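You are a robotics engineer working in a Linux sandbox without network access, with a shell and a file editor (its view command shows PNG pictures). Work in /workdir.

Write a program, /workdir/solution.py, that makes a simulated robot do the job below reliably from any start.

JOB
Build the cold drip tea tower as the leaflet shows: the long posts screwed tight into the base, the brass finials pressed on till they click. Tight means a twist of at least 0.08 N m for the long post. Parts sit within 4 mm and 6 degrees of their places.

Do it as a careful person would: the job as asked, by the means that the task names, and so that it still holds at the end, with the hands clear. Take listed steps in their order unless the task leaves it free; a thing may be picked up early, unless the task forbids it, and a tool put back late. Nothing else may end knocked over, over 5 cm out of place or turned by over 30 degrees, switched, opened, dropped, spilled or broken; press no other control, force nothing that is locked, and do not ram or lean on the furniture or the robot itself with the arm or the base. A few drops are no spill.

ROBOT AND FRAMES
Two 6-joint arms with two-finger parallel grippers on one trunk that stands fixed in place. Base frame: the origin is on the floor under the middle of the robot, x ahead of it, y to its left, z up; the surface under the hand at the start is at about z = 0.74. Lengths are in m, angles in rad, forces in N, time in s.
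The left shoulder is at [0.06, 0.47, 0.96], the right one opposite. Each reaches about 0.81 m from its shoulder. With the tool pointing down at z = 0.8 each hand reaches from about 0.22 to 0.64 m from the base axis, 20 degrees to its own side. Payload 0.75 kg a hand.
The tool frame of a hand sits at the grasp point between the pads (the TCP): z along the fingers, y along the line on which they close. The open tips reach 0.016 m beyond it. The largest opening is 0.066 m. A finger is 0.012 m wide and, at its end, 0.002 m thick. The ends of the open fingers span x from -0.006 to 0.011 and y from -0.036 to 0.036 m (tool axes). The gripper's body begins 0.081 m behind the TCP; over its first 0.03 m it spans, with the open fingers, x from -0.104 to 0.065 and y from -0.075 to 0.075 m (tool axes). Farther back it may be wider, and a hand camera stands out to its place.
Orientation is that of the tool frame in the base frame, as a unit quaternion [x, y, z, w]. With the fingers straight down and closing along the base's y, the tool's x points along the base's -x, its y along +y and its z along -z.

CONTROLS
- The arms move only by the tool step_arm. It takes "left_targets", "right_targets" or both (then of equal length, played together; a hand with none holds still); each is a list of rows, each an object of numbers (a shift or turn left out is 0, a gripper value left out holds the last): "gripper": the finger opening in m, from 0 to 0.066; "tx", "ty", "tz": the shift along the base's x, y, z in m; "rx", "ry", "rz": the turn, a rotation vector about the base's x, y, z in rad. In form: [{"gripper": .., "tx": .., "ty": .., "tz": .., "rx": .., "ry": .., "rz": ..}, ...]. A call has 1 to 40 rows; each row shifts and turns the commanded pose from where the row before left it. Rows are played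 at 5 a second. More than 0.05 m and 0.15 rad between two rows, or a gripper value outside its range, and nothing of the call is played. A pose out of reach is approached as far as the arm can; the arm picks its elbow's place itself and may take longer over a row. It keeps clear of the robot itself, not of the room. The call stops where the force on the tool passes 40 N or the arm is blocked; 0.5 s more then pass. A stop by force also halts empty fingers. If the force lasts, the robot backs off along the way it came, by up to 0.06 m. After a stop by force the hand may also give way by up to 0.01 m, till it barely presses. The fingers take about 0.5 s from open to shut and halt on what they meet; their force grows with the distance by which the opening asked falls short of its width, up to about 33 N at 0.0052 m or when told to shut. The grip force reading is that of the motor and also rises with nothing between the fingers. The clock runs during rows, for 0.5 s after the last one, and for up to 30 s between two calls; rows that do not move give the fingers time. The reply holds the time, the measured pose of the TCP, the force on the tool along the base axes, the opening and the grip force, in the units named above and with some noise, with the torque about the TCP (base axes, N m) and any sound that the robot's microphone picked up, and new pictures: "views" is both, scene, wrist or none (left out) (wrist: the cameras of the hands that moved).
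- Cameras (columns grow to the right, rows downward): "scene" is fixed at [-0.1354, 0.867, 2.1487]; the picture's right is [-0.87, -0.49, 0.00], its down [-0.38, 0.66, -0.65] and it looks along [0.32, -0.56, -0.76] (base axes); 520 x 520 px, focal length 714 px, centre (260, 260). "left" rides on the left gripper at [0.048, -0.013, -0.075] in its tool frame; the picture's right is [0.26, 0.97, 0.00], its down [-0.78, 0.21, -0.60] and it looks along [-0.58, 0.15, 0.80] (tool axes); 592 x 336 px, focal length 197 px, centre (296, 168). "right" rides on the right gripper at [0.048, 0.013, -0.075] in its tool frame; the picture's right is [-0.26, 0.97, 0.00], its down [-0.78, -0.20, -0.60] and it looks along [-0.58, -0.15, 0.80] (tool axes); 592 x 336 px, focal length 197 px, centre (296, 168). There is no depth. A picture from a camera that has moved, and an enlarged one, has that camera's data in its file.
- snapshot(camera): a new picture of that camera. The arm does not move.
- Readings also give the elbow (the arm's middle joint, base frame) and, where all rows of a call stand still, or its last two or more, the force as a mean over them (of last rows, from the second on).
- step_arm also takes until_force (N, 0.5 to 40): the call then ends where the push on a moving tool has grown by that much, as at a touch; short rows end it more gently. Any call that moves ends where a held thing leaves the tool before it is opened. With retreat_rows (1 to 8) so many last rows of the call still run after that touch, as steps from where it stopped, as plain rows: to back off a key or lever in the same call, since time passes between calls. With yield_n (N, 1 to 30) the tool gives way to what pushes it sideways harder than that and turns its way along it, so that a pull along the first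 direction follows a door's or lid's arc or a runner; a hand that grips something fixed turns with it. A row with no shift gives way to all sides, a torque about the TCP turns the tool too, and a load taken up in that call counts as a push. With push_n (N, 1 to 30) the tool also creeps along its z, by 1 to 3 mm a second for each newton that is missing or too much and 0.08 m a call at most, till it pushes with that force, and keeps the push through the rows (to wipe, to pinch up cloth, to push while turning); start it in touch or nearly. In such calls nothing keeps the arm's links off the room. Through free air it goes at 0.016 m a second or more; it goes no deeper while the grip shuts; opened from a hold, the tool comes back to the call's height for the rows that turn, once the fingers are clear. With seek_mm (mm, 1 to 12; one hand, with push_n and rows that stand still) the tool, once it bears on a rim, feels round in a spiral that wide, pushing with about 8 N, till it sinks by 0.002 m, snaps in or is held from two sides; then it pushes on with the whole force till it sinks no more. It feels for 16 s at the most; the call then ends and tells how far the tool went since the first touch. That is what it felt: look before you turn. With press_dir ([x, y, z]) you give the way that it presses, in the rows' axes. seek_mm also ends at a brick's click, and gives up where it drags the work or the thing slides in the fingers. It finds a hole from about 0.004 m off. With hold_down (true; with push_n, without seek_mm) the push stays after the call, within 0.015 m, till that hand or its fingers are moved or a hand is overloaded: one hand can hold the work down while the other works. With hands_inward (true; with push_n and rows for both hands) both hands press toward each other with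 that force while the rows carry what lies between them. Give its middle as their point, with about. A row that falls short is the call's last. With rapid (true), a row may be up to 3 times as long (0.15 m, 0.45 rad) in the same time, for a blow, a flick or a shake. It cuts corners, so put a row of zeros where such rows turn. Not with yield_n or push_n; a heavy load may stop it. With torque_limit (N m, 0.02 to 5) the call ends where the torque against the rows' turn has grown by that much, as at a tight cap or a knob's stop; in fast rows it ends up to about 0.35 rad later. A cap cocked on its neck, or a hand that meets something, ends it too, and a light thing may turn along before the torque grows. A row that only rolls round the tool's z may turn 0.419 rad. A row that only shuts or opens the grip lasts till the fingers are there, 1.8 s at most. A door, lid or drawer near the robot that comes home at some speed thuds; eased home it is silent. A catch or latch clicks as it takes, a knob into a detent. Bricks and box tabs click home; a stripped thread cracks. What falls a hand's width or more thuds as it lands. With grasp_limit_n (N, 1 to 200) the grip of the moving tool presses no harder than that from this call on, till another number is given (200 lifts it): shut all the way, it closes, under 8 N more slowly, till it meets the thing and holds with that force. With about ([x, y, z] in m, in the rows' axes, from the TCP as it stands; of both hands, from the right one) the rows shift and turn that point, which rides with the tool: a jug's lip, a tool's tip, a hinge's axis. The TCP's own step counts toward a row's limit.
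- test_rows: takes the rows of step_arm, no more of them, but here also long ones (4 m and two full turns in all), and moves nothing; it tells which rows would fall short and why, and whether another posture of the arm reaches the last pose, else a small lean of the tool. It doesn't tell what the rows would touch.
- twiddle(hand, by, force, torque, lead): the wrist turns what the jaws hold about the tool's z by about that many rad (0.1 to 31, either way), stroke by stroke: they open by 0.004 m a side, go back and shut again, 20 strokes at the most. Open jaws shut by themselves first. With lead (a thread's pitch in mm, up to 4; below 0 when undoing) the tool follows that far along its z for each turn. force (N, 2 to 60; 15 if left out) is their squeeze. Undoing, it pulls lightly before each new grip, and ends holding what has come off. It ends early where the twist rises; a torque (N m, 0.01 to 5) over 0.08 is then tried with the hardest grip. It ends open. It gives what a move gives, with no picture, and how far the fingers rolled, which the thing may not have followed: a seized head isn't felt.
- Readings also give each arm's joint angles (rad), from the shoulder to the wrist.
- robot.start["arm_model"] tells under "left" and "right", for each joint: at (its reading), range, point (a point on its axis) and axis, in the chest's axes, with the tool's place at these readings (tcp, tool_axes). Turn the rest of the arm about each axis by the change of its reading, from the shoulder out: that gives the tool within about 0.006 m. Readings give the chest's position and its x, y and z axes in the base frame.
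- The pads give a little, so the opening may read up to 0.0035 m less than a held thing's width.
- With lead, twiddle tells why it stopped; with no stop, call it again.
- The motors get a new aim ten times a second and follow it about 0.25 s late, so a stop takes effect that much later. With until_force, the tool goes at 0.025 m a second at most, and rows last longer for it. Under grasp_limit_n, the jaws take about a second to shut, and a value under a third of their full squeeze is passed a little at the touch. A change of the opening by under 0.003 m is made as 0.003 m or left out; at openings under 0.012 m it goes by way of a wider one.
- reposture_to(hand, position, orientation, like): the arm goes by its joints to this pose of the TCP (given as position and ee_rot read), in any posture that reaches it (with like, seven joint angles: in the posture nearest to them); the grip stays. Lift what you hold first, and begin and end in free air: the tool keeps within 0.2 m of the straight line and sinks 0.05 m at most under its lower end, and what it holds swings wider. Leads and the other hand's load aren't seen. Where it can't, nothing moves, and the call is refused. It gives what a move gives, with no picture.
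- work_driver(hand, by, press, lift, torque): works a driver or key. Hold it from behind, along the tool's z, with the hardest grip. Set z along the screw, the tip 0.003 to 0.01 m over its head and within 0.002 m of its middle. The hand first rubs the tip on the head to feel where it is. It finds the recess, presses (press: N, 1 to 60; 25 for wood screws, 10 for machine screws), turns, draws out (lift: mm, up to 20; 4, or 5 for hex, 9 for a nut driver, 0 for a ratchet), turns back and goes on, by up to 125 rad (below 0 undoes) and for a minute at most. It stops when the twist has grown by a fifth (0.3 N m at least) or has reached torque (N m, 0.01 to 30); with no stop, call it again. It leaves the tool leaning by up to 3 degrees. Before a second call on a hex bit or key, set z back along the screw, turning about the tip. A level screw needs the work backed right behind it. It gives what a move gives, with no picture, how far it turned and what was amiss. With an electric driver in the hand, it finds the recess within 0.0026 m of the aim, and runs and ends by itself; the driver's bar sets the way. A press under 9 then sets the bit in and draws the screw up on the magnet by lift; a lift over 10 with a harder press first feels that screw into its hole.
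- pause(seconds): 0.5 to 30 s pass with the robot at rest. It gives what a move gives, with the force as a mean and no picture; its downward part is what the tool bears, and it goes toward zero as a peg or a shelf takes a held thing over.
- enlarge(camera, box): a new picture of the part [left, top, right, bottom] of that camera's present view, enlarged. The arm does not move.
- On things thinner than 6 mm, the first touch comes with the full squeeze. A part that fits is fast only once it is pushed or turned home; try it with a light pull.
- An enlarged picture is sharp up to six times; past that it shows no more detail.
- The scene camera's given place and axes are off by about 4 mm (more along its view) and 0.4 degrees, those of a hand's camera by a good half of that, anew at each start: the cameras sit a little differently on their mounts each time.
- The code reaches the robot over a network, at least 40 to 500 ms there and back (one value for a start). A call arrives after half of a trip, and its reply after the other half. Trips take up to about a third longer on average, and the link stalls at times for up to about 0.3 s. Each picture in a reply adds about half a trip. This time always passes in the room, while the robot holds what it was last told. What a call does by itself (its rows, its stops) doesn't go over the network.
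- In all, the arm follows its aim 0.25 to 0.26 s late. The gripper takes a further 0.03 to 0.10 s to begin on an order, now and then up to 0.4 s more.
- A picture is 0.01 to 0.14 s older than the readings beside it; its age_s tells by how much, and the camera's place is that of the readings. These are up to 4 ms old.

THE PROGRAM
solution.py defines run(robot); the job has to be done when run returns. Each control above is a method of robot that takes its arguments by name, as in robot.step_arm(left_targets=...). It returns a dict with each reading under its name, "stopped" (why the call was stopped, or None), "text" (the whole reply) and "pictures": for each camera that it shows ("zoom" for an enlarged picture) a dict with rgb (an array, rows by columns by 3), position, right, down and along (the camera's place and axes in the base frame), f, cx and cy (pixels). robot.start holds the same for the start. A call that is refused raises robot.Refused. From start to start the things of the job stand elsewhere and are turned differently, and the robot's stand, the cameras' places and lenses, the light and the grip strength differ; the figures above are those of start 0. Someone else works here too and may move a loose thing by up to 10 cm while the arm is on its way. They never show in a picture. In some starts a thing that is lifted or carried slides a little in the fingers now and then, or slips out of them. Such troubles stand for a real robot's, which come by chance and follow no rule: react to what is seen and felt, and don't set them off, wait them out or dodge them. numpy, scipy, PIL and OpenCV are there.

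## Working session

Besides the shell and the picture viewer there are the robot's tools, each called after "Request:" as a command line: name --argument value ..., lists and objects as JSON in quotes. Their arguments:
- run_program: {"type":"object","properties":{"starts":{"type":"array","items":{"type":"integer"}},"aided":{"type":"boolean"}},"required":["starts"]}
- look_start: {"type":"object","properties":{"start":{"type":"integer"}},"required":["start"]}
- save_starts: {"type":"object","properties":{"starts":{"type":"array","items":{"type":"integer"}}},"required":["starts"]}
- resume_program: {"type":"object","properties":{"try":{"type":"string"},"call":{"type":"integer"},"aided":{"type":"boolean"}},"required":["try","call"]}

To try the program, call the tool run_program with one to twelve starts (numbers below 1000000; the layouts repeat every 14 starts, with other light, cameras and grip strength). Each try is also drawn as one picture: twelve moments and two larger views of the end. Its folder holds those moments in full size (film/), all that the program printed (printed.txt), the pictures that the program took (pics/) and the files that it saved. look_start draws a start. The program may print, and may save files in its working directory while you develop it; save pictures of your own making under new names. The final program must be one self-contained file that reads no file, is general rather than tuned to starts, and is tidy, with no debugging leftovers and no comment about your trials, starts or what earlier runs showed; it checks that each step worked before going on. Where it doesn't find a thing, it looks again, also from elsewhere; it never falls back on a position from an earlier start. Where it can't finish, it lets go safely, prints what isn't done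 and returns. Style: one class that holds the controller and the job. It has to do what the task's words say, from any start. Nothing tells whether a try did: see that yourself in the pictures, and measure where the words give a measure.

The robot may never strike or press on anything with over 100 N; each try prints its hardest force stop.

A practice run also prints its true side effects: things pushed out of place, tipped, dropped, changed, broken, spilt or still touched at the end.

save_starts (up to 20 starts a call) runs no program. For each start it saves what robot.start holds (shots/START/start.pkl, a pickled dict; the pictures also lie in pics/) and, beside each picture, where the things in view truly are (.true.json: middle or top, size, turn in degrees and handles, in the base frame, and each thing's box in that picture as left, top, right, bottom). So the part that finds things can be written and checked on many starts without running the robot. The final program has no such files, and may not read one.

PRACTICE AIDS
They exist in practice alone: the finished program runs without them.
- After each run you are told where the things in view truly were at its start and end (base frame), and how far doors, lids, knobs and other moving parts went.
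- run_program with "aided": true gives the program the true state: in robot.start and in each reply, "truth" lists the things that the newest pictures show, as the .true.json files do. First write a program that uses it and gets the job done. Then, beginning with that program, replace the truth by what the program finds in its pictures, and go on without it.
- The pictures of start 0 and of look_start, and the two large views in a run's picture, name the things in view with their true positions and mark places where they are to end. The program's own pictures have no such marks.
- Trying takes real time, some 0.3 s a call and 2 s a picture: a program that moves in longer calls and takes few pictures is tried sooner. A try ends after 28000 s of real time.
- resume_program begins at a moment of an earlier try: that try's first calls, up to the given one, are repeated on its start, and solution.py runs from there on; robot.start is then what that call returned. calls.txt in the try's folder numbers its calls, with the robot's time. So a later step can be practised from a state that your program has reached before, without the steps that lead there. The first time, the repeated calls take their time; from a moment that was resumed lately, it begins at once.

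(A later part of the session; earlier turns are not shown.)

```bash
cd /workdir; cat dev/p6_carry.py
```

```text
    # ------------------------------------------------------------ taking

    def locate(self, views, part, reach):
        """Finds a resting part anew within reach of where it was. Tells whether it is there."""
        before, step, others = part.frame, reach / 8, self.around(part)
        frames = shifted(before, lattice(step, reach, reach, 0))
        part.frame = frames[support_at(views, part, frames, step, others).argmax()]
        tilt = .03 if lean(before) > .05 else .003
        fit(views, [part], [slide([part], pose(landmark(part)), .003, .05, .0015, tilt)], others, slack=1.5 * step)
        self.trace(self.right, part, twist_between(before, part.frame))
        if trust(part) < .35:
            part.frame = before
            return False
        return True

    def close_up(self, camera, part):
        size = part.drawing
        return self.shoot(camera, middle(part), max(size.height / 2, size.radius) + .02)

    def seize(self, grasp):
        """Comes at the part along the fingers, looking at it twice, and grips it."""
        arm, part, how = grasp.arm, grasp.part, HANDLING[grasp.part.kind]
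        self.travel(arm, inverse(arm, backed(part.frame @ grasp.tool, APPROACH)))
        self.grip(arm, how.opening)
        for reach, back in ((.012, .028), (.004, .013)):
            if not self.locate([self.close_up(self.camera_of(arm), part)], part, reach) and back > .02:
                part.lost = not part.seated
                raise Setback(f"the {part.kind} is not where it was")
            goal = backed(part.frame @ grasp.tool, back)
            if back > .02:
                self.glide(arm, goal)
            self.settle(arm, place(goal), .002)
        self.settle(arm, place(part.frame @ grasp.tool), .001, tries=3)
        self.trace(arm, part, twist_between(arm.frame, part.frame @ grasp.tool))
        self.grip(arm, 0, grasp_limit_n=how.squeeze)
        if abs(arm.width - how.width) > .007:
            part.lost = not part.seated
            raise Setback(f"the {part.kind} is not between the fingers")
        arm.held, arm.hold, arm.grasp = part, np.linalg.inv(arm.frame) @ part.frame, grasp

    def take(self, grasp):
        arm, part = grasp.arm, grasp.part
        self.seize(grasp)
        self.fixtures += [new_part(kind, shifted(frame, self.surface(place(part.frame)))) for kind, frame in part.bearers]
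        part.bearers = []
        self.nudge(arm, place(arm.frame), LIFT * UP, step=.007)

    def let_go(self, arm):
        """Opens the fingers and draws them back along themselves."""
        part, arm.held = arm.held, None
        self.grip(arm, HANDLING[part.kind].opening)
        self.nudge(arm, place(arm.frame), -APPROACH * arm.frame[:3, 2], step=.008)

    # ------------------------------------------------------------ putting

    def tower(self):
        return [part for part in self.parts if part.seated]

    def seat_of(self, step, above=0.0):
        """The frame where the step's part belongs, as the tower now stands."""
        base = self.base.frame
        frame = pose(place(base) * [1, 1, 0] + (self.board[2] + step.height + above) * UP, about(2, yaw(base)))
        frame = shifted(frame, frame[:3, :3] @ step.offset)
        below = [earlier.part for earlier in self.steps if earlier.height < step.height and earlier.part]
        pins = np.array([top(part) for part in below if part.kind.endswith("post")][-3:])
        rings = [earlier.part for earlier in self.steps if earlier.kind in ("shelf", "globe") and earlier.part and earlier is not step]
        if step.kind in ("short post", "finial") and len(pins) == 3:
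            frame[:2, 3] = pins[norm(pins - place(frame)).argmin(), :2]
        elif step.kind == "shelf" and len(pins) == 3:
            centre = pins[:, :2].mean(0)
            spokes = (pins[:, :2] - centre) @ [1, 1j] * np.exp(-1j * yaw(base))
            frame = pose(np.r_[centre, frame[2, 3]], about(2, yaw(base) + np.angle((spokes ** 3).sum()) / 3))
        elif step.kind in ("glass", "globe", "lid") and rings:
            frame[:2, 3] = top(rings[-1])[:2]
        return frame

    def observe(self, cameras, centre, half, motions, part, pivot=None):
        """Measures the part and the tower against each other in new pictures of these cameras.

        With a pivot, the frame of a grip, it also searches if the part has slid or swung there.
        """
        views = [self.shoot(camera, centre, half + .02 * (k == 0)) for k, camera in enumerate(cameras)]
        near = [other for other in self.tower() if other is not part and gap_to(other, centre[None], 0.0)[0] < half + .06]
        motions = motions + [wobble(camera, .0015, .005) for camera in cameras[1:]]
        motions += [wobble(other, .00015, .0015) for other in near if other.kind not in ("base", "long post")]
        things, expected = [*cameras, part, *self.tower()], [camera.frame for camera in cameras]

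        def attempt(parts, slack):
            fit(views, parts, motions + [slide(self.tower(), self.base.frame, .001, .01, 0, 0)], self.parts, slack)
            return sum(each.seen * (each.match - .6) for each in parts)

        start = remember(things)
        if attempt(near, .004) < -10:
            recall(start)
            self.retrace(views, near)
            attempt(near, .004)
        aligned, results = remember(things), []
        for guess in [part.frame] + (self.slips(views, part, pivot) if pivot is not None else []):
            recall(aligned)
            part.frame = guess
            attempt([part] + near, .003)
            if part.kind == "shelf" and self.find_holes(views, part, .35):
                attempt([part] + near, .003)
            results.append((trust(part) - .03 * len(results), remember(things)))
        recall(max(results, key=lambda result: result[0])[1])
        if trust(part) > .5:
            for camera, frame in zip(cameras, expected):
                self.realign(camera.arm, apply(camera.frame @ np.linalg.inv(frame), centre[None])[0] - centre)
        return views

    def realign(self, arm, shift):
        """Takes most of a camera's measured shift into its arm's error model, where older such shifts fade."""
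        change = .8 * (arm.bias + shift) - arm.bias
        arm.bias, arm.errors[6:9] = arm.bias + change, arm.errors[6:9] + change
        arm.frame = true_frame(arm, arm.joints)

    def retrace(self, views, parts):
        """Searches where the tower, to which these parts belong, has slid to."""
        for step, half in ((.004, .024), (.0015, .0045)):
            trials = lattice(step, half, half, .75 * half)
            moves = pose(place(self.base.frame) + trials * [1, 1, 0], about(2, trials[:, 2] / .066)) @ pose(-place(self.base.frame))
            support = sum(support_at(views, part, moves @ part.frame, step, self.parts) * (part.seen + 1) ** .5 for part in parts)
            for part in self.tower():
                part.frame = moves[(support - 5 * norm(trials)).argmax()] @ part.frame

    def slips(self, views, part, pivot):
        """The frame to which the part seems to have slid or swung in that grip, if there is one."""
        along, across = part.frame[:3, 2], pivot[:3, 1]
        trials = lattice(.002, .018, .008, .012)
        shifts = np.outer(trials[:, 0], along) + np.outer(trials[:, 1], np.cross(along, across))
        frames = pose(place(pivot) + shifts, turn(np.outer(trials[:, 2] / .05, across))) @ shifted(part.frame, -place(pivot))
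        best = (support_at(views, part, frames, .002, self.around(part)) - 2 * norm(trials)).argmax()
        return [frames[best]] if trials[best].any() else []

    def find_holes(self, views, part, half):
        """Turns a disc about its axis, by up to that much, to where its holes show. Tells whether that is elsewhere."""
        angles = np.linspace(-half, half, 43)
        frames = part.frame @ pose(np.zeros(3), about(2, angles))
        best = (support_at(views, part, frames, .002, self.around(part)) - .01 * np.abs(angles)).argmax()
        if abs(angles[best]) > .03:
            part.frame = frames[best]
        return abs(angles[best]) > .03

    def observe_held(self, arm, centre, half, watcher):
        """Measures where the held part is, against the tower and in the hand."""
        part, tool, cameras = arm.held, arm.frame, [self.camera_of(hand) for hand in (arm, watcher) if hand]
        own, lens = cameras[0], np.linalg.inv(tool) @ cameras[0].frame
        motions = [motion([own, part], tool, *[.0012] * 3, *[.003] * 3), wobble(own, .0001, .0005), motion([part], tool, *IN_HAND)]
        self.observe(cameras, centre, half, motions, part, tool)
        arm.hold = lens @ np.linalg.inv(own.frame) @ part.frame

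    def miss(self, part, seat):
        """The twist that takes the part to the seat; only a shelf's turn about its axis matters."""
        twist = np.r_[place(seat) - place(part.frame), np.cross(part.frame[:3, 2], seat[:3, 2])]
        if part.kind == "shelf":
            twist[5] = wrap(3 * (yaw(seat) - yaw(part.frame))) / 3
        return twist

    def steer(self, arm, twist):
        """Moves the held part by this twist. The big joints jerk when they reverse, so on a short way down
        the wrist alone corrects sideways, as long as that leaves the part nearly square."""
        part = arm.frame @ arm.hold
        slopes = jacobian(arm, arm.joints + misreading(arm, arm.joints), place(part) - arm.errors[6:9])
        modes = np.c_[np.linalg.solve(slopes, np.eye(6)[2]), np.eye(6)[:, 3:]]
        weights = np.array([1, 1, 1, .015, .015, .06 if arm.held.kind == "shelf" else .01])
        move = modes @ np.linalg.lstsq(weights[:, None] * (slopes @ modes), weights * twist, rcond=None)[0]
        rest = twist - slopes @ move
        if -.015 < twist[2] < 0 and norm(rest[:2]) < .0005 and askew(arm.held, rest) < SQUARE:
            self.follow(arm, np.linspace(arm.joints, arm.joints + move, 3)[1:])
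        else:
            self.glide(arm, nudged(part, twist) @ np.linalg.inv(arm.hold), step=.007)

    def push(self, arm, force, frame=None):
        """Bears straight down with that force, by leading each soft joint as far as it will give."""
        q = arm.joints if frame is None else inverse(arm, frame)
        give = -force * jacobian(arm, q, place(arm.held.frame if arm.held else arm.frame))[2] / STIFFNESS
        self.send(arm, np.linspace(arm.command, q - arm.sag + give + arm.play * np.tanh(give / arm.play), 4)[1:])

    def bring(self, grasp, step):
        """Carries the part over its seat and posts the other hand to watch. Returns the watcher, if there is one."""
        arm, how, other = grasp.arm, HANDLING[step.kind], self.other(grasp.arm)
        seat = self.seat_of(step)
        tool = seat @ grasp.spin @ np.linalg.inv(arm.hold)
        if norm((place(tool) - place(arm.frame))[:2]) < .02:
            self.glide(arm, shifted(tool, how.rise * UP))
        else:
            self.travel(arm, inverse(arm, shifted(tool, how.rise * UP)))
        poses = [shifted(tool, step.entry * UP), tool, backed(tool, APPROACH)]
        mouth = place(seat) + (step.entry + .004) * UP
        if step.kind == "shelf":
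            points = mouth + HOLES @ seat[:3, :3].T - .01 * UP
        else:
            points = mouth + np.outer([0, .5, .9], UP) * min(arm.held.drawing.height, .13 if step.kind in GLASSWARE else .05)
        across = np.arctan2(tool[1, 1], tool[0, 1])
        return other if self.look_from(other, points, .22, .4, across, inverse(arm, np.array(poses))) else None

    def focus(self, step, above):
        """The centre and half size of what to look at when the part is that high above its seat."""
        size = DRAWINGS[step.kind]
        half = max(size.radius + .01, min(size.height * .7, .06 if size.opaque else .09), .03)
        return place(self.seat_of(step, above + min(size.height / 2, half - .02))), half

    def aim(self, arm, step, watcher):
        """Lowers the held part look by look till it hovers squarely just over its seat. Returns its miss of the mouth."""
        part, unseen = arm.held, 0
        for looks in range(14):
            above = place(part.frame)[2] - place(self.seat_of(step))[2]
            centre, half = self.focus(step, above)
            self.observe_held(arm, centre, half + .015 * (looks == 0), watcher)
            miss = self.miss(part, self.seat_of(step, step.entry))
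            self.trace(arm, part, miss)
            if trust(part) < .35:
                unseen += 1
                if unseen == 3:
                    break
                continue
            gap, leeway = -miss[2], 1 + looks / 10
            if gap < .007 and norm(miss[:2]) < .001 * leeway and askew(part, miss) < SQUARE * leeway:
                return miss
            miss[2] += .018 if gap > .025 else max(gap - .006, .0045) if gap > .007 else .002 if gap > .004 else .013
            self.steer(arm, miss)
        raise Setback(f"the {part.kind} can't be aimed at its place")

    def sink(self, arm, step, miss):
        """Lowers the aimed part into its seat. Returns how far it stays above it."""
        floor = place(arm.frame @ arm.hold)[2] + miss[2] - step.entry

        def left():
            self.trace(arm, arm.held, np.array([place(arm.held.frame)[2] - floor]))
            return place(arm.held.frame)[2] - floor

        self.steer(arm, miss - min(step.entry + .002, .006) * np.eye(6)[2])
        if left() > step.entry - .0025:
            self.push(arm, 3)
        if left() < step.entry - .002:
            if left() > .001:
                self.nudge(arm, place(arm.held.frame), -(left() + .002) * UP, step=.003, learn=False)
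            for force in (3, 7):
                if left() > .0015 and step.kind != "finial":
                    self.push(arm, force)
        return left()

    def put(self, arm, step):
        """Sets the held part into its seat. Returns the hand that watched, if one did."""
        if arm.mishaps:
            self.respin(arm.grasp, step)
        watcher = self.bring(arm.grasp, step)
        for _ in range(4):
            left = self.sink(arm, step, self.aim(arm, step, watcher))
            if left < (step.entry - .002 if step.kind == "finial" else .002):
                return watcher
            self.nudge(arm, place(arm.frame), (step.entry + .014 - left) * UP)
        raise Setback(f"the {step.kind} does not go in")

    def sits(self, step, hands):
        """Measures with these hands' cameras where the released part has come to rest. Tells whether that is its seat."""
        part, cameras = step.part, [self.camera_of(hand) for hand in hands]
        part.frame = self.seat_of(step)
        motions = [wobble(cameras[0], .0012, .003), motion([part], pose(middle(part)), .001, .001, .002, .02, .02, .02)]
        self.observe(cameras, *self.focus(step, 0), motions, part, hands[0].frame)
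        miss = self.miss(part, self.seat_of(step))
        self.trace(hands[0], part, miss)
        aside, above = .0045 if step.offset.any() else .003, step.entry if step.kind == "finial" else .003
        return trust(part) > .3 and norm(miss[:2]) < aside and abs(miss[2]) < above and norm(miss[3:5]) < .08

    def confirm(self, step, hands=()):
        """Makes sure that the part sits, looking from elsewhere in case of doubt. If it does not, the step begins anew."""
        part = step.part
        if hands and self.sits(step, hands):
            return True
        points = place(self.seat_of(step)) + np.outer([.1, .5, 1], UP) * min(part.drawing.height, .13)
        hands = [arm for arm in self.arms if self.look_from(arm, points, .2, .8, None, [self.other(arm).joints])]
        if hands and self.sits(step, hands):
            return True
        step.part, step.done, step.turned, part.seated, part.lost = None, False, 0, False, trust(part) < .3
        return False

    def set_down(self, arm, goal):
        """Sets the held part down at that frame."""
        part = arm.held
        self.travel(arm, inverse(arm, shifted(goal, LIFT * UP) @ np.linalg.inv(arm.hold)))
        self.observe_held(arm, middle(part), part.drawing.height / 2 + .02, None)
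        self.steer(arm, self.miss(part, shifted(goal, .012 * UP)))
        self.nudge(arm, place(part.frame), (place(goal)[2] - place(part.frame)[2] - .002) * UP, step=.003, learn=False)
        self.let_go(arm)
        part.frame = pose(np.r_[place(part.frame)[:2], place(goal)[2]], goal[:3, :3])

    # ------------------------------------------------------------ pressing and screwing

    def press(self, arm):
        """Pushes the held finial straight down, harder and harder, till it clicks. Tells whether it did."""
        start, drift, clicks = arm.frame, np.zeros(3), self.clicks
        for force in (6, 11, 16, 20, 24):
            drift += .7 * (place(arm.frame) - place(start)) * [1, 1, 0]
            self.push(arm, force, shifted(start, (place(arm.frame) - place(start)) * UP - drift))
            self.trace(arm, arm.held, np.r_[force / 1e3, twist_between(start, arm.frame)])
            if self.clicks > clicks:
                break
        self.push(arm, 0, shifted(start, (place(arm.frame) - place(start)) * UP))
        return self.clicks > clicks

    def hold_base(self, arm, tool):
        """Bears on the base with shut fingers, so that it can't slide."""
        self.travel(arm, inverse(arm, backed(tool, APPROACH)))
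        self.glide(arm, shifted(tool, .01 * UP), opening=0, grasp_limit_n=12)
        self.nudge(arm, place(arm.frame), place(tool) - place(arm.frame) - .002 * UP, learn=False)
        self.push(arm, 14)

    def release_base(self, arm):
        self.push(arm, 0)
        self.glide(arm, shifted(backed(arm.frame, APPROACH), .005 * UP))
        self.grip(arm, HANDLING["long post"].opening)

    def thread_left(self, arm, step):
        """Measures where the post stands and how far it has still to go in."""
        part, cameras = step.part, [self.camera_of(hand) for hand in (arm, self.other(arm))]
        motions = [motion(cameras[:1], pose(place(cameras[0].frame)), .0002, .0002, .002, .001, .001, .001),
                   motion([part], part.frame, .0001, .0001, .001, .003, .003, 0)]
        self.observe(cameras, place(part.frame) + .02 * UP, .05, motions, part)
        if trust(part) < .35:
            raise Setback("the post is not to be seen")
        return place(part.frame)[2] - place(self.base.frame)[2] - step.height + THREAD.length

    def swept(self, way, start, end):
        """The tool frames of a turn about the post between two angles."""
        angles = np.linspace(start, end, int(abs(end - start) / .135) + 2)
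        return pose(place(way.part.frame), about(2, angles)) @ way.tool

    def stroke(self, way, dip):
        """Turns the post clockwise, aiming that far down, with a grip so light that it slips before the thread can suffer."""
        arm, path = way.arm, self.swept(way, way.sweep, 0)
        self.settle(arm, place(path[0]), .0015, tries=1)
        self.grip(arm, 0, grasp_limit_n=12)
        if abs(arm.width - HANDLING["long post"].width) > .007:
            raise Setback("the post is not between the fingers")
        path = shifted(path, (place(arm.frame)[2] - place(path[0])[2] - dip) * UP)
        self.follow(arm, inverse(arm, np.vstack([path[:1], path])), learn=False)

    def screw(self, step):
        """Turns the standing post in, stroke by stroke, till it is down and sinks no more though it is turned on."""
        part, opening = step.part, HANDLING[step.kind].opening
        way = self.choose_turning(part)
        arm, at, lefts = way.arm, way.entry, []
        self.hold_base(self.other(arm), way.bearing)
        self.travel(arm, inverse(arm, backed(self.swept(way, at, at)[0], APPROACH)), may_displace=False)
        self.thread_left(arm, step)
        self.glide(arm, self.swept(way, at, at)[0], opening=opening)
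        span = int(np.ceil(4 / way.sweep))
        while not step.done and len(lefts) * way.sweep < 2 * THREAD.angle:
            path = inverse(arm, self.swept(way, at, way.sweep))
            self.follow(arm, path, opening=opening, wait=2)
            self.resync(arm, path[-1])
            lefts.append(self.thread_left(arm, step))
            self.trace(arm, part, np.r_[step.turned / 1e3, lefts[-1], twist_between(self.home, self.base.frame)[[0, 1, 5]]])
            self.stroke(way, .007 if step.turned < THREAD.caught else .001)
            at, step.turned = 0, step.turned + way.sweep
            stalled = len(lefts) > span and lefts[-1 - span] - lefts[-1] < .0005
            step.done = stalled and lefts[-1] < .002 and step.turned > THREAD.angle + 4
        self.follow(arm, inverse(arm, self.swept(way, at, way.entry)), opening=opening, wait=2)
        self.nudge(arm, place(arm.frame), -APPROACH * arm.frame[:3, 2], step=.008)
        self.release_base(self.other(arm))
        if not step.done:
            raise Setback("the post does not screw in")
        part.frame = shifted(self.seat_of(step), -THREAD.length * UP)
```

```bash
cd /workdir; cat dev/p7_job.py; cat dev/dbg.py
```

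```text
    # ------------------------------------------------------------ the job

    def loose(self):
        return [part for part in self.parts if not part.seated and not part.lost]

    def plan(self, step):
        """The next grasp: one that saves a part from being shut in, or else one that serves the step."""
        for part in self.loose():
            if part.kind not in (step.kind, "long post", "shelf") and norm(place(part.frame) - part.safe_at) > .01:
                grasp = self.choose_rescue(part)
                if grasp:
                    return grasp
                part.safe_at = place(part.frame)
        alike = [other for other in self.steps if other.height == step.height and other.part is None]
        grasps = [[self.choose_grasp(part, other) for part in self.loose() if part.kind == step.kind] for other in alike]
        if not grasps[0]:
            raise Setback(f"no {step.kind} is to be found")
        costs = np.minimum([[grasp.cost for grasp in row] for row in grasps], [[1000]] + [[100]] * (len(alike) - 1))
        rows, columns = linear_sum_assignment(costs)
        grasp = grasps[0][columns[0] if rows[0] == 0 else costs[0].argmin()]
        if not np.isfinite(grasp.cost):
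            grasp.part.lost = True
            raise Setback(f"no way is found to bring the {step.kind} to its place")
        return grasp

    def fit_part(self, arm, step):
        """Puts the held part in its place, lets go of it and checks that it stays there."""
        part = arm.held
        watcher = self.put(arm, step)
        step.part, part.seated = part, True
        step.done = self.press(arm) if step.kind == "finial" else step.kind != "long post"
        self.let_go(arm)
        if not self.confirm(step, [hand for hand in (arm, watcher) if hand]):
            raise Setback(f"the {step.kind} does not sit in its place")

    def press_again(self, step):
        site = self.site(step.part, step.part.frame, 0)
        grasp = self.leg(step.part, site, site)
        if not np.isfinite(grasp.cost):
            raise Setback("no way is found to press the finial")
        self.seize(grasp)
        step.done = self.press(grasp.arm)
        self.let_go(grasp.arm)
        if self.confirm(step, [grasp.arm]):
            step.done |= self.miss(step.part, self.seat_of(step))[2] > -.001

    def advance(self, step):
        """Does the next thing that the step needs."""
        arm = next((arm for arm in self.arms if arm.held), None)
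        if step.part is not None:
            (self.screw if step.kind == "long post" else self.press_again)(step)
        elif arm is None:
            self.check_scene()
            self.take(self.plan(step))
        elif arm.grasp.final:
            self.fit_part(arm, step)
        else:
            self.set_down(arm, arm.grasp.goal @ arm.grasp.spin)

    def recover(self, step):
        """Brings both hands into free air after a setback, and notes what has slipped out of them or left its seat."""
        for arm in self.arms:
            part = arm.held
            arm.mishaps.append(arm.joints)
            if part and arm.width < HANDLING[part.kind].width - .008:
                arm.held, part.lost = None, not part.seated
            with suppress(Setback):
                self.resync(arm, arm.joints)
                if arm.held and arm.held.seated:
                    self.let_go(arm)
                elif arm.held:
                    self.nudge(arm, place(arm.frame), .03 * UP, step=.007)
                elif self.clearance(arm, arm.joints[None])[0] < .02:
                    self.grip(arm, min(arm.width + .016, OPEN))
                    self.nudge(arm, place(arm.frame), -APPROACH * arm.frame[:3, 2], step=.008)
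        if step.part is not None and step.turned < 2 * THREAD.caught:
            with suppress(Setback):
                self.confirm(step)

    def carry_out(self, step):
        """Works at the step till it is done, or till setbacks or detours have become too many."""
        setbacks = 0
        for arm in self.arms:
            arm.mishaps = []
        for _ in range(40):
            try:
                self.advance(step)
            except Setback as trouble:
                print(f"Setback: {trouble}.")
                setbacks += 1
                self.recover(step)
            if step.done or setbacks > 6:
                break
        return step.done

    def withdraw(self):
        """Sets down what a hand still holds and takes both hands away from the work."""
        for arm in self.arms:
            with suppress(Setback):
                if arm.held:
                    self.put_aside(arm)
                self.park(arm)

    def put_aside(self, arm):
        """Sets the held part down where it was taken from."""
        self.set_down(arm, arm.grasp.origin)

    def build(self):
        try:
            self.prepare()
        except Setback as trouble:
            print(f"The tower is not begun: {trouble}.")
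            return
        for step in self.steps:
            if not self.carry_out(step):
                break
        self.withdraw()
        missing = [step.kind for step in self.steps if not step.done]
        print(f"Not done: {', '.join(missing)}." if missing else "The tower is built.")

import pickle, time, traceback, resource
from PIL import Image
np.set_printoptions(precision=1,suppress=True,linewidth=200)
def L(*a):
    with open('log.txt','a') as f: print(*a,file=f)
def overlay(view,parts,others=()):
    im=view.rgb.clip(0,255).astype(np.uint8).copy()
    cs,_=cv2.findContours(view.hidden,cv2.RETR_LIST,cv2.CHAIN_APPROX_NONE); cv2.drawContours(im,cs,-1,(0,200,255),1)
    for p in parts:
        e=outline(view,p,[o for o in (*parts,*others) if o is not p])
        for u in project(view,e.points)[0]: im[int(u[1]),int(u[0])]=(0,0,255); im[int(u[1])-1,int(u[0])]=(0,255,0)
    return im
def mkpart(kind,p,R=np.eye(3),sure=True):
    x=new_part(kind,pose(p,R)); x.seated=kind=="base"; return x
def kit(B):
    B=np.array([B[0],B[1],.75]); P=[mkpart('base',B)]+[mkpart('shelf',B+o) for o in ([-.095,.205,.012],[.085,.305,.012])]
    for y in (-.15,-.22,-.29): P+=[mkpart('long post',B+[.13,y,.007]),mkpart('short post',B+[.035,y,0])]
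    return P
KIND={'tea flask':'flask','leaf glass':'glass','water globe':'globe','globe lid':'lid','brass finial':'finial','ring shelf':'shelf','tower base':'base','long post':'long post','short post':'short post'}
ARM0=pickle.load(open('/workdir/shots/0/start.pkl','rb'))['arm_model']
class Dev(TowerBuilder):
    npic=0
    def __init__(s,robot):
        s.log=[]; super().__init__(robot)
    def call(s,control,**kw):
        try: r=s.raw=super().call(control,**kw)
        except Setback as e: L('!  refused',s.ncall0+len(s.log),e); raise
        s.log.append((control,kw,{k:v for k,v in r.items() if k!='pictures'},[(a.joints,a.command,a.sag.copy()) for a in s.arms]))
        if 'text' in r:
            extra=[l for l in r['text'].split('\n') if not l.startswith(('t:','left_','right_','chest','left joints','right joints')) and 'has an f' not in l and l.strip() and l.strip()!='taken']
            extra=[l for l in extra if not l.startswith('stops so far')]
            if extra or r.get('stopped'): L('  [%d %s]'%(s.ncall0+len(s.log),control),r.get('stopped'),extra)
        return r
    def show(s,arm,tag='',goal=None):
        e='' if goal is None else twist_between(goal,arm.frame)*1e3
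        print('%d t%.0f'%(len(s.log),s.now['t']),tag,place(arm.frame)*1e3,e,'lag',(arm.joints-arm.command)*1e3,'F',arm.force,'w%.1f'%(arm.width*1e3),s.now[arm.name+'_finger_force'])
    def pic(s,view,parts=None,tag=''):
        s.npic+=1; Image.fromarray(overlay(view,s.parts if parts is None else parts)).save('d%04d_%03d_%s%s.png'%(s.ncall0+len(s.log),s.npic,view.camera.name,tag))
    def shoot(s,*a,**k):
        s.last=super().shoot(*a,**k); return s.last
    def tshow(s,part,tag=''):
        t=s.truth(part.kind,middle(part)); L('   truth',tag,part.kind,t,'est mid',middle(part)*1e3,'z0 %.1f'%(place(part.frame)[2]*1e3),'lean',part.frame[:2,2]*1e3)
    def trace(s,arm,p,m):
        if getattr(s,'lasttrace',None)==(len(s.log),len(m)): return
        s.lasttrace=(len(s.log),len(m))
        L('   %d t%.0f'%(s.ncall0+len(s.log),s.now['t']),p.kind,p.seen,'%.2f'%p.match,m*1e3,'F',arm.force,'w%.1f'%(arm.width*1e3))
    def observe(s,*a,**k):
        s.views=super().observe(*a,**k); s.seenparts=[Record(**vars(p)) for p in s.parts if p.seated or s.carried(p)]; return s.views
    def pics(s,tag=''):
        for v in s.views: s.pic(v,s.seenparts,tag)
    def dump(s,name='state.pkl'):
        pickle.dump(dict(arms=s.arms,parts=s.parts,scene=s.scene,log=s.log),open(name,'wb'))
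    ncall0=0
    def ckpt(s,tag=''):
        n=s.ncall0+len(s.log); d={k:v for k,v in s.__dict__.items() if k not in('robot','raw','log','now','views','last','seenparts')}
        for v in d['optics'].values(): v.rgb=None; v.slopes={}; v.hidden=None
        pickle.dump(d,open('ck_%d.pkl'%n,'wb')); L('CKPT',n,tag,'t',s.now['t'])
    @classmethod
    def resume(cls,robot,path):
        s=cls.__new__(cls); s.__dict__.update(pickle.load(open(path,'rb'))); s.robot=robot; s.log=[]; s.ncall0=int(path.split('_')[-1][:-4]); s.npic=0
        for a in s.arms:
            if not hasattr(a,'bias'): a.bias=np.zeros(3)
            if not hasattr(a,'mishaps'): a.mishaps=[]
            a.play=make_arm(a.name,ARM0[a.name],np.array([0,0,.96])).play
        s.fixtures=[f for f in s.fixtures if f.kind!='stand']+[new_part(k,shifted(m,place(f.frame))) for f in s.fixtures if f.kind=='stand' for k,m in BEARERS['shelf']]
        for p in s.parts+getattr(s,'fixtures',[]):
            if not hasattr(p,'bearers'): p.bearers=BEARERS.get(p.kind,[])
            p.drawing=DRAWINGS[p.kind]
            if not hasattr(p,'safe_at'): p.safe_at=np.zeros(3)
            if not hasattr(p,'seated'): p.seated=p.kind=='base'
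        s.take_in(robot.start if 'left_position' in robot.start else s.call('pause',seconds=.5)); return s
    def truth(s,kind,near=None,cam='scene'):
        T=[t for t in s.call('snapshot',camera=cam).get('truth',[]) if KIND.get(t['name'])==kind]
        if near is not None: T=sorted(T,key=lambda t:norm(np.array(t['centre'])-near))[:1]
        return [(t['centre'],t['yaw'],t['tilt'],t['foot_top_z']) for t in T]
    def true_parts(s,things):
        for t in things:
            k=KIND.get(t['name'])
            if k in ('flask','glass','globe','lid','finial'):
                c=np.array(t['centre']); p=np.array([c[0],c[1],t['foot_top_z'][0]])
                if not any(o.kind==k and norm(place(o.frame)-p)<.02 for o in s.parts): s.parts.append(mkpart(k,p,sure=False))
    def get(s,kind,i=0): return [p for p in s.parts if p.kind==kind][i]
    def devworld(s,B):
        s.base=s.parts[0]; s.home=pose([*B,.75]); s.B=np.array([*B,.768]); s.board=np.array([*B,.75]); s.leaflet=.225; s.chance=np.random.default_rng(0)
        s.fixtures=[mkpart('rack',s.board+[.13,y,0]) for y in np.linspace(-.13,-.31,7)]+[mkpart('cup',s.board+[-.085,-.35,0])]
    def plan(s,step):
        t=time.process_time(); g=super().plan(step); T=g.part.frame@g.tool; T2=g.goal@g.spin@g.tool
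        L('== plan',step.kind,':',g.part.kind,place(g.part.frame)*1e3,g.arm.name,'cost %.1f tilt %.2f>%.2f'%(g.cost,np.arccos(-T[2,2]),np.arccos(-T2[2,2])),'cpu %.1f'%(time.process_time()-t),'t%.0f'%s.now['t'],'final' if g.final else place(g.goal)*1e3)
        return g
    def advance(s,step):
        try: super().advance(step)
        except Setback as e:
            L('!! SETBACK',s.ncall0+len(s.log),'t%.0f'%s.now['t'],step.kind,e); s.nset=getattr(s,'nset',0)+1
            s.pic(s.last,[p for p in s.parts if p.frame is not None],'set')
            if hasattr(s,'views') and s.views[-1] is s.last: s.pics('set')
            if s.nset>MAXSET: raise RuntimeError('too many setbacks')
            raise
    def retrace(s,views,parts):
        f=s.base.frame; super().retrace(views,parts); L('   retrace',[(p.kind,p.seen,round(p.match,2)) for p in parts],twist_between(f,s.base.frame)[[0,1,5]]*1e3)
    def padinfo(s,arm,part):
        M=np.linalg.inv(arm.frame)@part.frame; a=M[:3,2]; p=place(M); n=unit(np.cross(a,[0,1,0])); n*=np.sign(n[2]); 
        return 'off %.1f y %.1f tilt %.2f w %.1f ff %.1f'%((p-[.0035,0,0])@n*1e3,(p-a*(p@a))[1]*1e3,np.arccos(-arm.frame[2,2]),arm.width*1e3,s.now[arm.name+'_finger_force'])
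    def stroke(s,way,dip):
        z=way.arm.frame[2,3]; super().stroke(way,dip); o=s.other(way.arm); L('      stroke %.2f'%way.sweep,s.padinfo(way.arm,way.part),'Tz',s.now[way.arm.name+'_torque'][2],'F',way.arm.force,'holder',o.force)
    def aim(s,arm,step,watcher):
        m=super().aim(arm,step,watcher); s.pics('aim'+step.kind.replace(' ','')); return m
    def sits(s,step,hands):
        m=super().sits(step,hands); s.pics('conf'+step.kind.replace(' ',''))
        if not m: L('!  does not sit',s.ncall0+len(s.log))
        return m
    def search(s,views):
        lost=s.lost(); L('!  search',s.ncall0+len(s.log),'t%.0f'%s.now['t'],[p.kind for p in lost]); super().search(views)
        if s.now['t']>200 and len(lost)<5:
            for p in lost: L('   found' if not p.lost else '   LOST',p.kind,None if p.frame is None else (middle(p)*1e3,p.frame[:3,2]*1e3),s.ncall0+len(s.log),'t%.0f'%s.now['t'])
    def carry_out(s,step):
        if step.done: return True
        ok=super().carry_out(step)
        if ok: s.tshow(step.part); s.tshow(s.base)
        s.ckpt('%s %s cpu %.0f wall %.0f mem %d'%(step.kind,ok,time.process_time(),time.time()-T0,resource.getrusage(0).ru_maxrss/1024)); return ok and not (STOP and STOP(s,step))
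    def prepare(s):
        if s.ncall0: return
        super().prepare()
        for p in s.parts+s.fixtures:
            if p.frame is None: L('  lost',p.kind)
            elif p.kind!='rack': L('  ',p.kind,middle(p)*1e3,'lean %.0f'%np.degrees(lean(p.frame)),p.seen,'%.2f'%p.match)
        s.ckpt('prepared cpu %.0f wall %.0f'%(time.process_time(),time.time()-T0))
T0=time.time(); MAXSET=5; STOP=None
def go(b):
    try: b.build()
    except Exception:
        L(traceback.format_exc()[-1500:]); print(traceback.format_exc()[-150:]); b.ckpt('fail')
    pickle.dump([(c,k,{a:v for a,v in r.items() if a not in('truth','arm_model')},j) for c,k,r,j in b.log],open('calls.pkl','wb'))
```

```bash
cd /workdir; cat dev/p2_vision.py
```

```text
# ---------------------------------------------------------------- pictures

def picture_frame(picture):
    axes = np.array([picture["right"], picture["down"], picture["along"]]).T
    return pose(picture["position"], Rotation.from_matrix(axes).as_matrix())


def make_view(picture, camera):
    """A picture with its camera; several enlargements may share one camera."""
    rgb = np.asarray(picture["rgb"], np.float32)
    return Record(rgb=cv2.GaussianBlur(rgb, (0, 0), .7), camera=camera, f=picture["f"],
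                  centre=np.array([picture["cx"], picture["cy"]]), size=np.array(rgb.shape[1::-1]),
                  hidden=np.zeros(rgb.shape[:2], np.uint8), slopes={})


def project(view, points):
    local = (points - place(view.camera.frame)) @ view.camera.frame[:3, :3]
    return view.centre + view.f * local[..., :2] / np.maximum(local[..., 2:], 1e-3), local[..., 2]


def pixels(image, uv):
    uv = np.clip(uv - .5, -5, 5000).astype(np.float32)
    return cv2.remap(image, uv[..., 0], uv[..., 1], cv2.INTER_LINEAR, borderMode=cv2.BORDER_REPLICATE)


def hide(view, points):
    """Marks the convex hull of the points as covered by the robot."""
    uv, depth = project(view, points)
    if (depth > .004).sum() > 2:
        hull = cv2.convexHull(np.clip(uv[depth > .004], -9000, 9000).astype(np.int32))
        cv2.fillConvexPoly(view.hidden, hull, 1)


def in_sight(view, points):
    uv, depth = project(view, points)
    index = np.clip(uv, 0, view.size - 1).astype(int)
    inside = (depth > .015) & (uv > 3).all(-1) & (uv < view.size - 3).all(-1)
    return inside & (view.hidden[index[..., 1], index[..., 0]] == 0)


def behind(eye, points, part):
    """Which of the points does this part hide from the eye?"""
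    back = np.linalg.inv(part.frame)
    start = apply(back, points)
    ray = apply(back, np.atleast_2d(eye)) - start
    rise = np.where(np.abs(ray[:, 2]) < 1e-9, 1e-9, ray[:, 2])
    nearest = -(start[:, :2] * ray[:, :2]).sum(1) / np.maximum((ray[:, :2] ** 2).sum(1), 1e-12)
    hit = np.zeros(len(points), bool)
    for outer, low, high, inner in part.drawing.solids[:part.drawing.opaque] + np.array([-.4, .4, -.4, .4]) * MM:
        t0, t1 = np.clip(np.sort([(low - start[:, 2]) / rise, (high - start[:, 2]) / rise], 0), 0, 1)
        radii = [norm(start[:, :2] + t[:, None] * ray[:, :2]) for t in (np.clip(nearest, t0, t1), t0, t1)]
        hit |= (t1 > t0) & (radii[0] < outer) & (np.maximum(radii[1], radii[2]) > inner)
    return hit


def hiders(view, part, others):
    """Those of the others that may come between the camera and the part."""
    others = [other for other in others if other is not part and other.frame is not None and other.drawing.opaque]
    reach = [np.hypot(p.drawing.radius, p.drawing.height / 2) for p in (part, *others)]
    return [other for other, size in zip(others, reach[1:])
            if blocked(place(view.camera.frame), middle(part), middle(other)[None], size + reach[0])]


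def outline(view, part, others=()):
    """The part's visible edge samples: place, normal in the picture (away from the material) and shade."""
    eye = apply(np.linalg.inv(part.frame), place(view.camera.frame)[None])[0]
    rims = part.drawing.rims
    points, out, (side, cap, mode, shade) = rims[:, :3], rims[:, 3:6], rims[:, 6:].T
    wall_shows, cap_shows = ((eye - points) * out).sum(1) * side > 0, (eye - points)[:, 2] * cap > 0
    keep = np.choose(mode.astype(int), [wall_shows ^ cap_shows, unit(eye - points)[:, 2] * cap > .1, wall_shows & cap_shows])
    inward = np.where(cap_shows[:, None], -side[:, None] * out, -cap[:, None] * UP)
    inward[mode == FOOT] = cap[mode == FOOT, None] * UP
    rows = [np.c_[points, np.cross(UP, out), inward, shade][keep]]
    r, z, slope, shade = part.drawing.walls.T
    cosine = (r + slope * (eye[2] - z)) / max(norm(eye[:2]), 1e-6)
    for sign in (1, -1):
        out = heading(np.arctan2(eye[1], eye[0]) + sign * np.arccos(np.clip(cosine, -1, 1)))
        samples = np.c_[r[:, None] * out + z[:, None] * UP, slope[:, None] * out + UP, -out, shade]
        rows.append(samples[np.abs(cosine) < .98])
    rows = np.vstack(rows)
    points = apply(part.frame, rows[:, :3])
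    keep = in_sight(view, points)
    for other in (part, *others):
        if keep.any():
            keep[keep] = ~behind(place(view.camera.frame), points[keep], other)
    rows, points = rows[keep], points[keep]
    uv = project(view, points)[0]
    along, inward = (project(view, points + 1e-4 * rows[:, k:k + 3] @ part.frame[:3, :3].T)[0] - uv for k in (3, 6))
    normal = unit(along[:, ::-1] * [1, -1])
    normal *= np.where((normal * inward).sum(1, keepdims=True) > 0, -1, 1)
    return Record(points=points, normal=normal, shade=rows[:, 9])


def edge_support(view, edges, points, blur):
    """For many trial placements of the edge samples: how many of them the picture bears out, and how many it has in sight."""
    blur = round(max(blur, .5) * 2) / 2
    if blur not in view.slopes:
        smooth = cv2.GaussianBlur(view.rgb, (0, 0), blur)
        view.slopes = {blur: [(8 * cv2.Sobel(smooth, -1, *d)).astype(np.int16) for d in ((1, 0), (0, 1))]}
    uv = project(view, points)[0]
    gx, gy = (pixels(slope, uv) * np.float32(np.hypot(blur, 1) / 64) for slope in view.slopes[blur])
    nx, ny = edges.normal.T[:, :, None].astype(np.float32)
    across, along = gx * nx + gy * ny, gx * ny - gy * nx
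    strength = norm(across) * (across.sum(-1) * edges.shade >= 0)
    aligned = np.clip(1 - 1.5 * norm(along) / (strength + 1e-3), 0, 1)
    visible = in_sight(view, points)
    return (np.clip((strength - 1.5) / 10, 0, 1) * aligned * visible).sum(1), visible.sum(1)


def find_edges(view, uv, edges, reach):
    """Distance in pixels from each sample to the likeliest edge along its normal, and whether there is one."""
    steps = np.arange(-np.ceil(reach.max()) - 1, np.ceil(reach.max()) + 1.1, .5)
    line = uv[:, None] + steps[None, :, None] * edges.normal[:, None]
    sideways = edges.normal[:, None, ::-1] * [1, -1]
    colour = sum(pixels(view.rgb, line + k * sideways) for k in (-1, 0, 1)) / 3
    change, steps = colour[:, 2:] - colour[:, :-2], steps[2:-2]
    size = norm(change)
    before, at, after = size[:, :-2], size[:, 1:-1], size[:, 2:]
    peak = (at >= before) & (at > after) & (at > 4) & (change.sum(-1)[:, 1:-1] * edges.shade[:, None] >= 0)
    merit = peak * (np.abs(steps) <= reach[:, None]) * np.minimum(at, 40) * np.exp(-(steps / reach[:, None]) ** 2)
    best = np.arange(len(uv)), merit.argmax(1)
    bend = np.minimum(before[best] - 2 * at[best] + after[best], -1e-6)
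    glare = .17 * np.sign(change.sum(-1)[:, 1:-1][best])
    return steps[best[1]] + .25 * np.clip((before[best] - after[best]) / bend, -2, 2) + glare, merit[best] > 0


def fit(views, parts, motions, others=(), slack=.003, gone=()):
    """Moves parts and cameras, in the given ways, so that the parts' outlines meet the pictures' edges.

    slack is how far off the outlines may be at first, and gone how far the first motions have gone already.
    Each part is told how many of its samples were in sight and which share of them was matched.
    Returns how far each motion went, in sigmas, and the covariance of that.
    """
    ends = np.cumsum([way[0][1].shape[1] for way in motions])
    free, amounts = {}, np.zeros(ends[-1])
    for way, end in zip(motions, ends):
        for thing, twists in way:
            entry = free.setdefault(id(thing), Record(thing=thing, prior=thing.frame, twists=np.zeros((6, ends[-1]))))
            entry.twists[:, end - twists.shape[1]:end] = twists
    for scale in (1, .6, .35, .2, .1, 0, 0):
        samples = [np.zeros((0, 3 + len(amounts)))]
        for part in parts:
            part.seen = matched = 0
            for view in views:
                edges = outline(view, part, hiders(view, part, others or parts))
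                if len(edges.points) < 3:
                    continue
                uv, depth = project(view, edges.points)
                noise = np.hypot(.3, .1 * MM * view.f / depth)
                reach = np.clip(scale * slack * view.f / depth, 1 + 3 * noise, 30)
                gap, found = find_edges(view, uv, edges, reach)
                part.seen += len(gap)
                matched += (found & (np.abs(gap) < 2.5 * noise)).sum()
                local = np.c_[edges.normal, -(edges.normal * (uv - view.centre)).sum(1) / view.f]
                push = (local * view.f / depth[:, None]) @ view.camera.frame[:3, :3].T
                slope = np.zeros((len(gap), len(amounts)))
                for thing, sign in ((part, 1), (view.camera, -1)):
                    if id(thing) in free:
                        slope += sign * np.c_[push, np.cross(edges.points - place(thing.frame), push)] @ free[id(thing)].twists
                samples.append(np.c_[gap, noise, reach, slope][found])
            part.match = matched / max(part.seen, 1)
        samples = np.vstack(samples)
        (gap, noise, reach), slope = samples[:, :3].T, samples[:, 3:]
        step = np.zeros(len(amounts))
        for width in (1, .5, .3, .2):
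            miss = (gap - slope @ step) / np.maximum(width * reach, noise)
            weighted = slope.T / (noise * (1 + miss ** 2)) ** 2
            knowledge = weighted @ slope + np.eye(len(amounts))
            step = np.linalg.solve(knowledge, weighted @ gap - amounts - np.pad(gone, (0, len(amounts) - len(gone))))
        amounts += step
        for entry in free.values():
            entry.thing.frame = nudged(entry.prior, entry.twists @ amounts)
    return amounts, np.linalg.inv(knowledge)


def support_at(views, part, frames, step, others=()):
    """The share of the part's outline that the views bear out at each of these nearby frames, which lie step apart."""
    moves = frames @ np.linalg.inv(part.frame)
    tally = np.zeros((2, len(moves)))
    for view in views:
        edges = outline(view, part, hiders(view, part, others))
        if len(edges.points):
            if len(moves) > 50:
                edges = Record(**{name: values[::len(edges.points) // 70 + 1] for name, values in vars(edges).items()})
            blur = min(.4 * step * view.f / np.median(project(view, edges.points)[1]), 5)
            tally += in_batches(lambda some: edge_support(view, edges, apply(some, edges.points), blur), moves)
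    return tally[0] / (tally[1] + 8)


def best_views(views, part, count):
    """The views that show the part largest."""
    points = np.array([place(part.frame), middle(part), top(part)])
    merits = [in_sight(view, points).mean() * view.f / max(project(view, points)[1][1], .05) for view in views]
    return [views[k] for k in np.argsort(merits)[::-1][:count] if merits[k] > 0]


def scan(views, part, frames, step, others):
    """The support at like frames spread over the table, taken patch by patch since the outline changes."""
    patches = np.unique(np.floor(place(frames)[:, :2] / .09), axis=0, return_inverse=True)[1].ravel()
    support = np.zeros(len(frames))
    for patch in range(patches.max() + 1):
        inside = frames[patches == patch]
        part.frame = inside.mean(0)
        support[patches == patch] = support_at(best_views(views, part, 3), part, inside, step, others)
    return support


def lattice(step, *halves):
    ticks = [np.arange(-round(half / step), round(half / step) + 1) * step for half in halves]
    return np.stack(np.meshgrid(*ticks, indexing="ij"), -1).reshape(-1, len(halves))


def swivel(views, parts, half, step):
    """Turns the views' camera to where the outlines of the parts find the most support."""
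    camera = views[0].camera
    turns = turn(lattice(step, half, half, half))
    total = np.zeros(len(turns))
    for view in views:
        for part in parts:
            edges = outline(view, part, [p for p in parts if p is not part])
            if len(edges.points):
                rays, eye = edges.points - place(camera.frame), place(camera.frame)
                total += in_batches(lambda some: edge_support(view, edges, rays @ some + eye, .5 * step * view.f)[0], turns)
    camera.frame = pose(place(camera.frame), turns[total.argmax()] @ camera.frame[:3, :3])


# ---------------------------------------------------------------- the robot's bulk

# Sections of a finger: z, its span along x, and that along y from the pad's face.
FINGER = np.array([(16, -1, 11, 0, 3), (0, -7, 14, 0, 9), (-20, -14, 17, 1, 16), (-45, -25, 28, 3, 24), (-62, -27, 28, 4, 25)])


def finger_corners(opening, sign):
    """Corners of the convex hull of one finger, with some room round it, in the tool frame."""
    return MM * np.array([(x, sign * (opening / 2 / MM + y), z + 2) for z, x0, x1, y0, y1 in FINGER
                          for x in (x0 - 2, x1 + 1) for y in (y0 - 1, y1 + 1)])


def finger_edges():
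    """Small balls along the edges of a finger."""
    balls = []
    for z, size in ((15, 1), (9, 1), (3, 2), (-5, 3), (-14, 4), (-25, 6), (-38, 9), (-55, 11)):
        x0, x1, y0, y1 = (np.interp(-z, -FINGER[:, 0], column) for column in FINGER.T[1:])
        across = (y0 + size, y1 - size) if size < 9 else ((y0 + y1) / 2,)
        balls += [(x, y, z, size) for x in (x0 + size, x1 - size) for y in across]
    return np.array(balls)


FINGER_EDGES = finger_edges()
FINGER_CORE = np.array([(5, 1.5, 14.5, 1.5), (3, 5, -3, 5), (2, 8, -17, 7), (0, 12, -35, 10), (0, 15, -55, 12), (-3, 15, -70, 18)])
EDGE_BALLS = 2 * len(FINGER_EDGES)
FINGER_BALLS = EDGE_BALLS + 2 * len(FINGER_CORE)


def hand_balls(opening, side):
    """Balls (x, y, z, radius) in the tool frame that fill the hand; the fingers' edges and cores come first."""
    fingers = [(balls + [0, opening / 2 / MM, 0, 0]) * [1, sign, 1, 1] for balls in (FINGER_EDGES, FINGER_CORE) for sign in (1, -1)]
    balls = [(x, y, -95, 18) for x in (-12, 8) for y in (-62, -38, -13, 13, 38, 62)]
    balls += [(55, -13 * side, -85, 16), (32, -13 * side, -87, 10), (-45, 0, -110, 16)]
    balls += [(x, y, z, 20) for x, z in ((-75, -112), (-92, -100)) for y in (-8, 8)]
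    balls += [(0, 0, -120, 32), (0, 0, -150, 36), (0, 0, -180, 38), (0, 0, -210, 38)]
    return MM * np.vstack(fingers + [balls])


def arm_balls(arm, q, opening):
    """Centres of the balls that fill the hand and the arm at the readings q, and their radii."""
    frame, _, points = forward(arm, q + misreading(arm, q))
    hand = hand_balls(opening, arm.side)
    t = np.linspace(0, .87, 7)[:, None]
    links = [(1 - t) * points[..., k, None, :] + t * points[..., k + 1, None, :] for k in (2, 1)]
    radii = np.r_[hand[:, 3], .055, .045, .035, .035, .04, .04, .04, .06, .045, .04, .04, .04, .04, .055]
    return np.concatenate([apply(frame, hand[:, :3])] + links, -2) + arm.errors[6:9], radii


def gap_to(part, centres, radii):
    """Distance from each ball to the part's solids; for far balls it is only a lower bound."""
    size = part.drawing
    gaps = norm(centres - middle(part)) - np.hypot(size.radius, size.height / 2) - radii
    near = gaps < .04
    local = (centres[near] - place(part.frame)) @ part.frame[:3, :3]
    r, z = norm(local[:, :2]), local[:, 2]
    outer, low, high, inner = size.solids.T[:, :, None]
    dr, dz = np.maximum(r - outer, np.where(inner > 0, inner - r, -1)), np.maximum(low - z, z - high)
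    apart = np.hypot(np.maximum(dr, 0), np.maximum(dz, 0)) + np.minimum(np.maximum(dr, dz), 0)
    gaps[near] = apart.min(0) - np.broadcast_to(radii, near.shape)[near]
    return gaps


def middle(part):
    return place(part.frame) + part.frame[:3, 2] * part.drawing.height / 2


def top(part):
    return place(part.frame) + part.frame[:3, 2] * part.drawing.height


def footprint(part):
    return np.hypot(part.drawing.radius, np.sin(lean(part.frame)) * part.drawing.height / 2)


def undersides(part):
    """The lowest point of each edge of the part's solids."""
    radius, low, high = part.drawing.solids.T[:3]
    down = -unit(part.frame[2, :3] * [1, 1, 0])
    return apply(part.frame, np.vstack([np.outer(radius, down) + np.outer(z, UP) for z in (low, high)]))


def landmark(part):
    """The point round which the part's drawn edges lie."""
    return place(part.frame) + part.frame[:3, 2] * part.drawing.rims[:, 2].mean()


def trust(part):
    """How well the last fit bore the part out."""
    return part.match * part.seen / (part.seen + 20)


def askew(part, twist):
    """How much the twist turns the part in ways that matter."""
    return norm(twist[3:5]) + 2 * abs(twist[5]) * (part.kind == "shelf")


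def overlap(part, other):
    balls = part.drawing.balls
    return gap_to(other, apply(part.frame, balls[:, :3]), balls[:, 3]).min() < -.008


def in_window(cameras, point, size):
    """Do hand cameras at these frames have the point in the free part of their picture, taken at that size?"""
    x, y, z = apply(np.linalg.inv(cameras), point[None])[:, 0].T
    return (np.abs(x) < .6 * size * z) & (np.abs(y + .3 * z) < .3 * size * z)


def blocked(eyes, points, centres, radii):
    """Does any ball lie across the line of sight from each eye to its point?"""
    ray, to_ball = (points - eyes)[..., None, :], centres - eyes[..., None, :]
    t = np.clip((to_ball * ray).sum(-1) / (ray * ray).sum(-1), 0, 1)
    return (norm(to_ball - t[..., None] * ray) < radii).any(-1)
```

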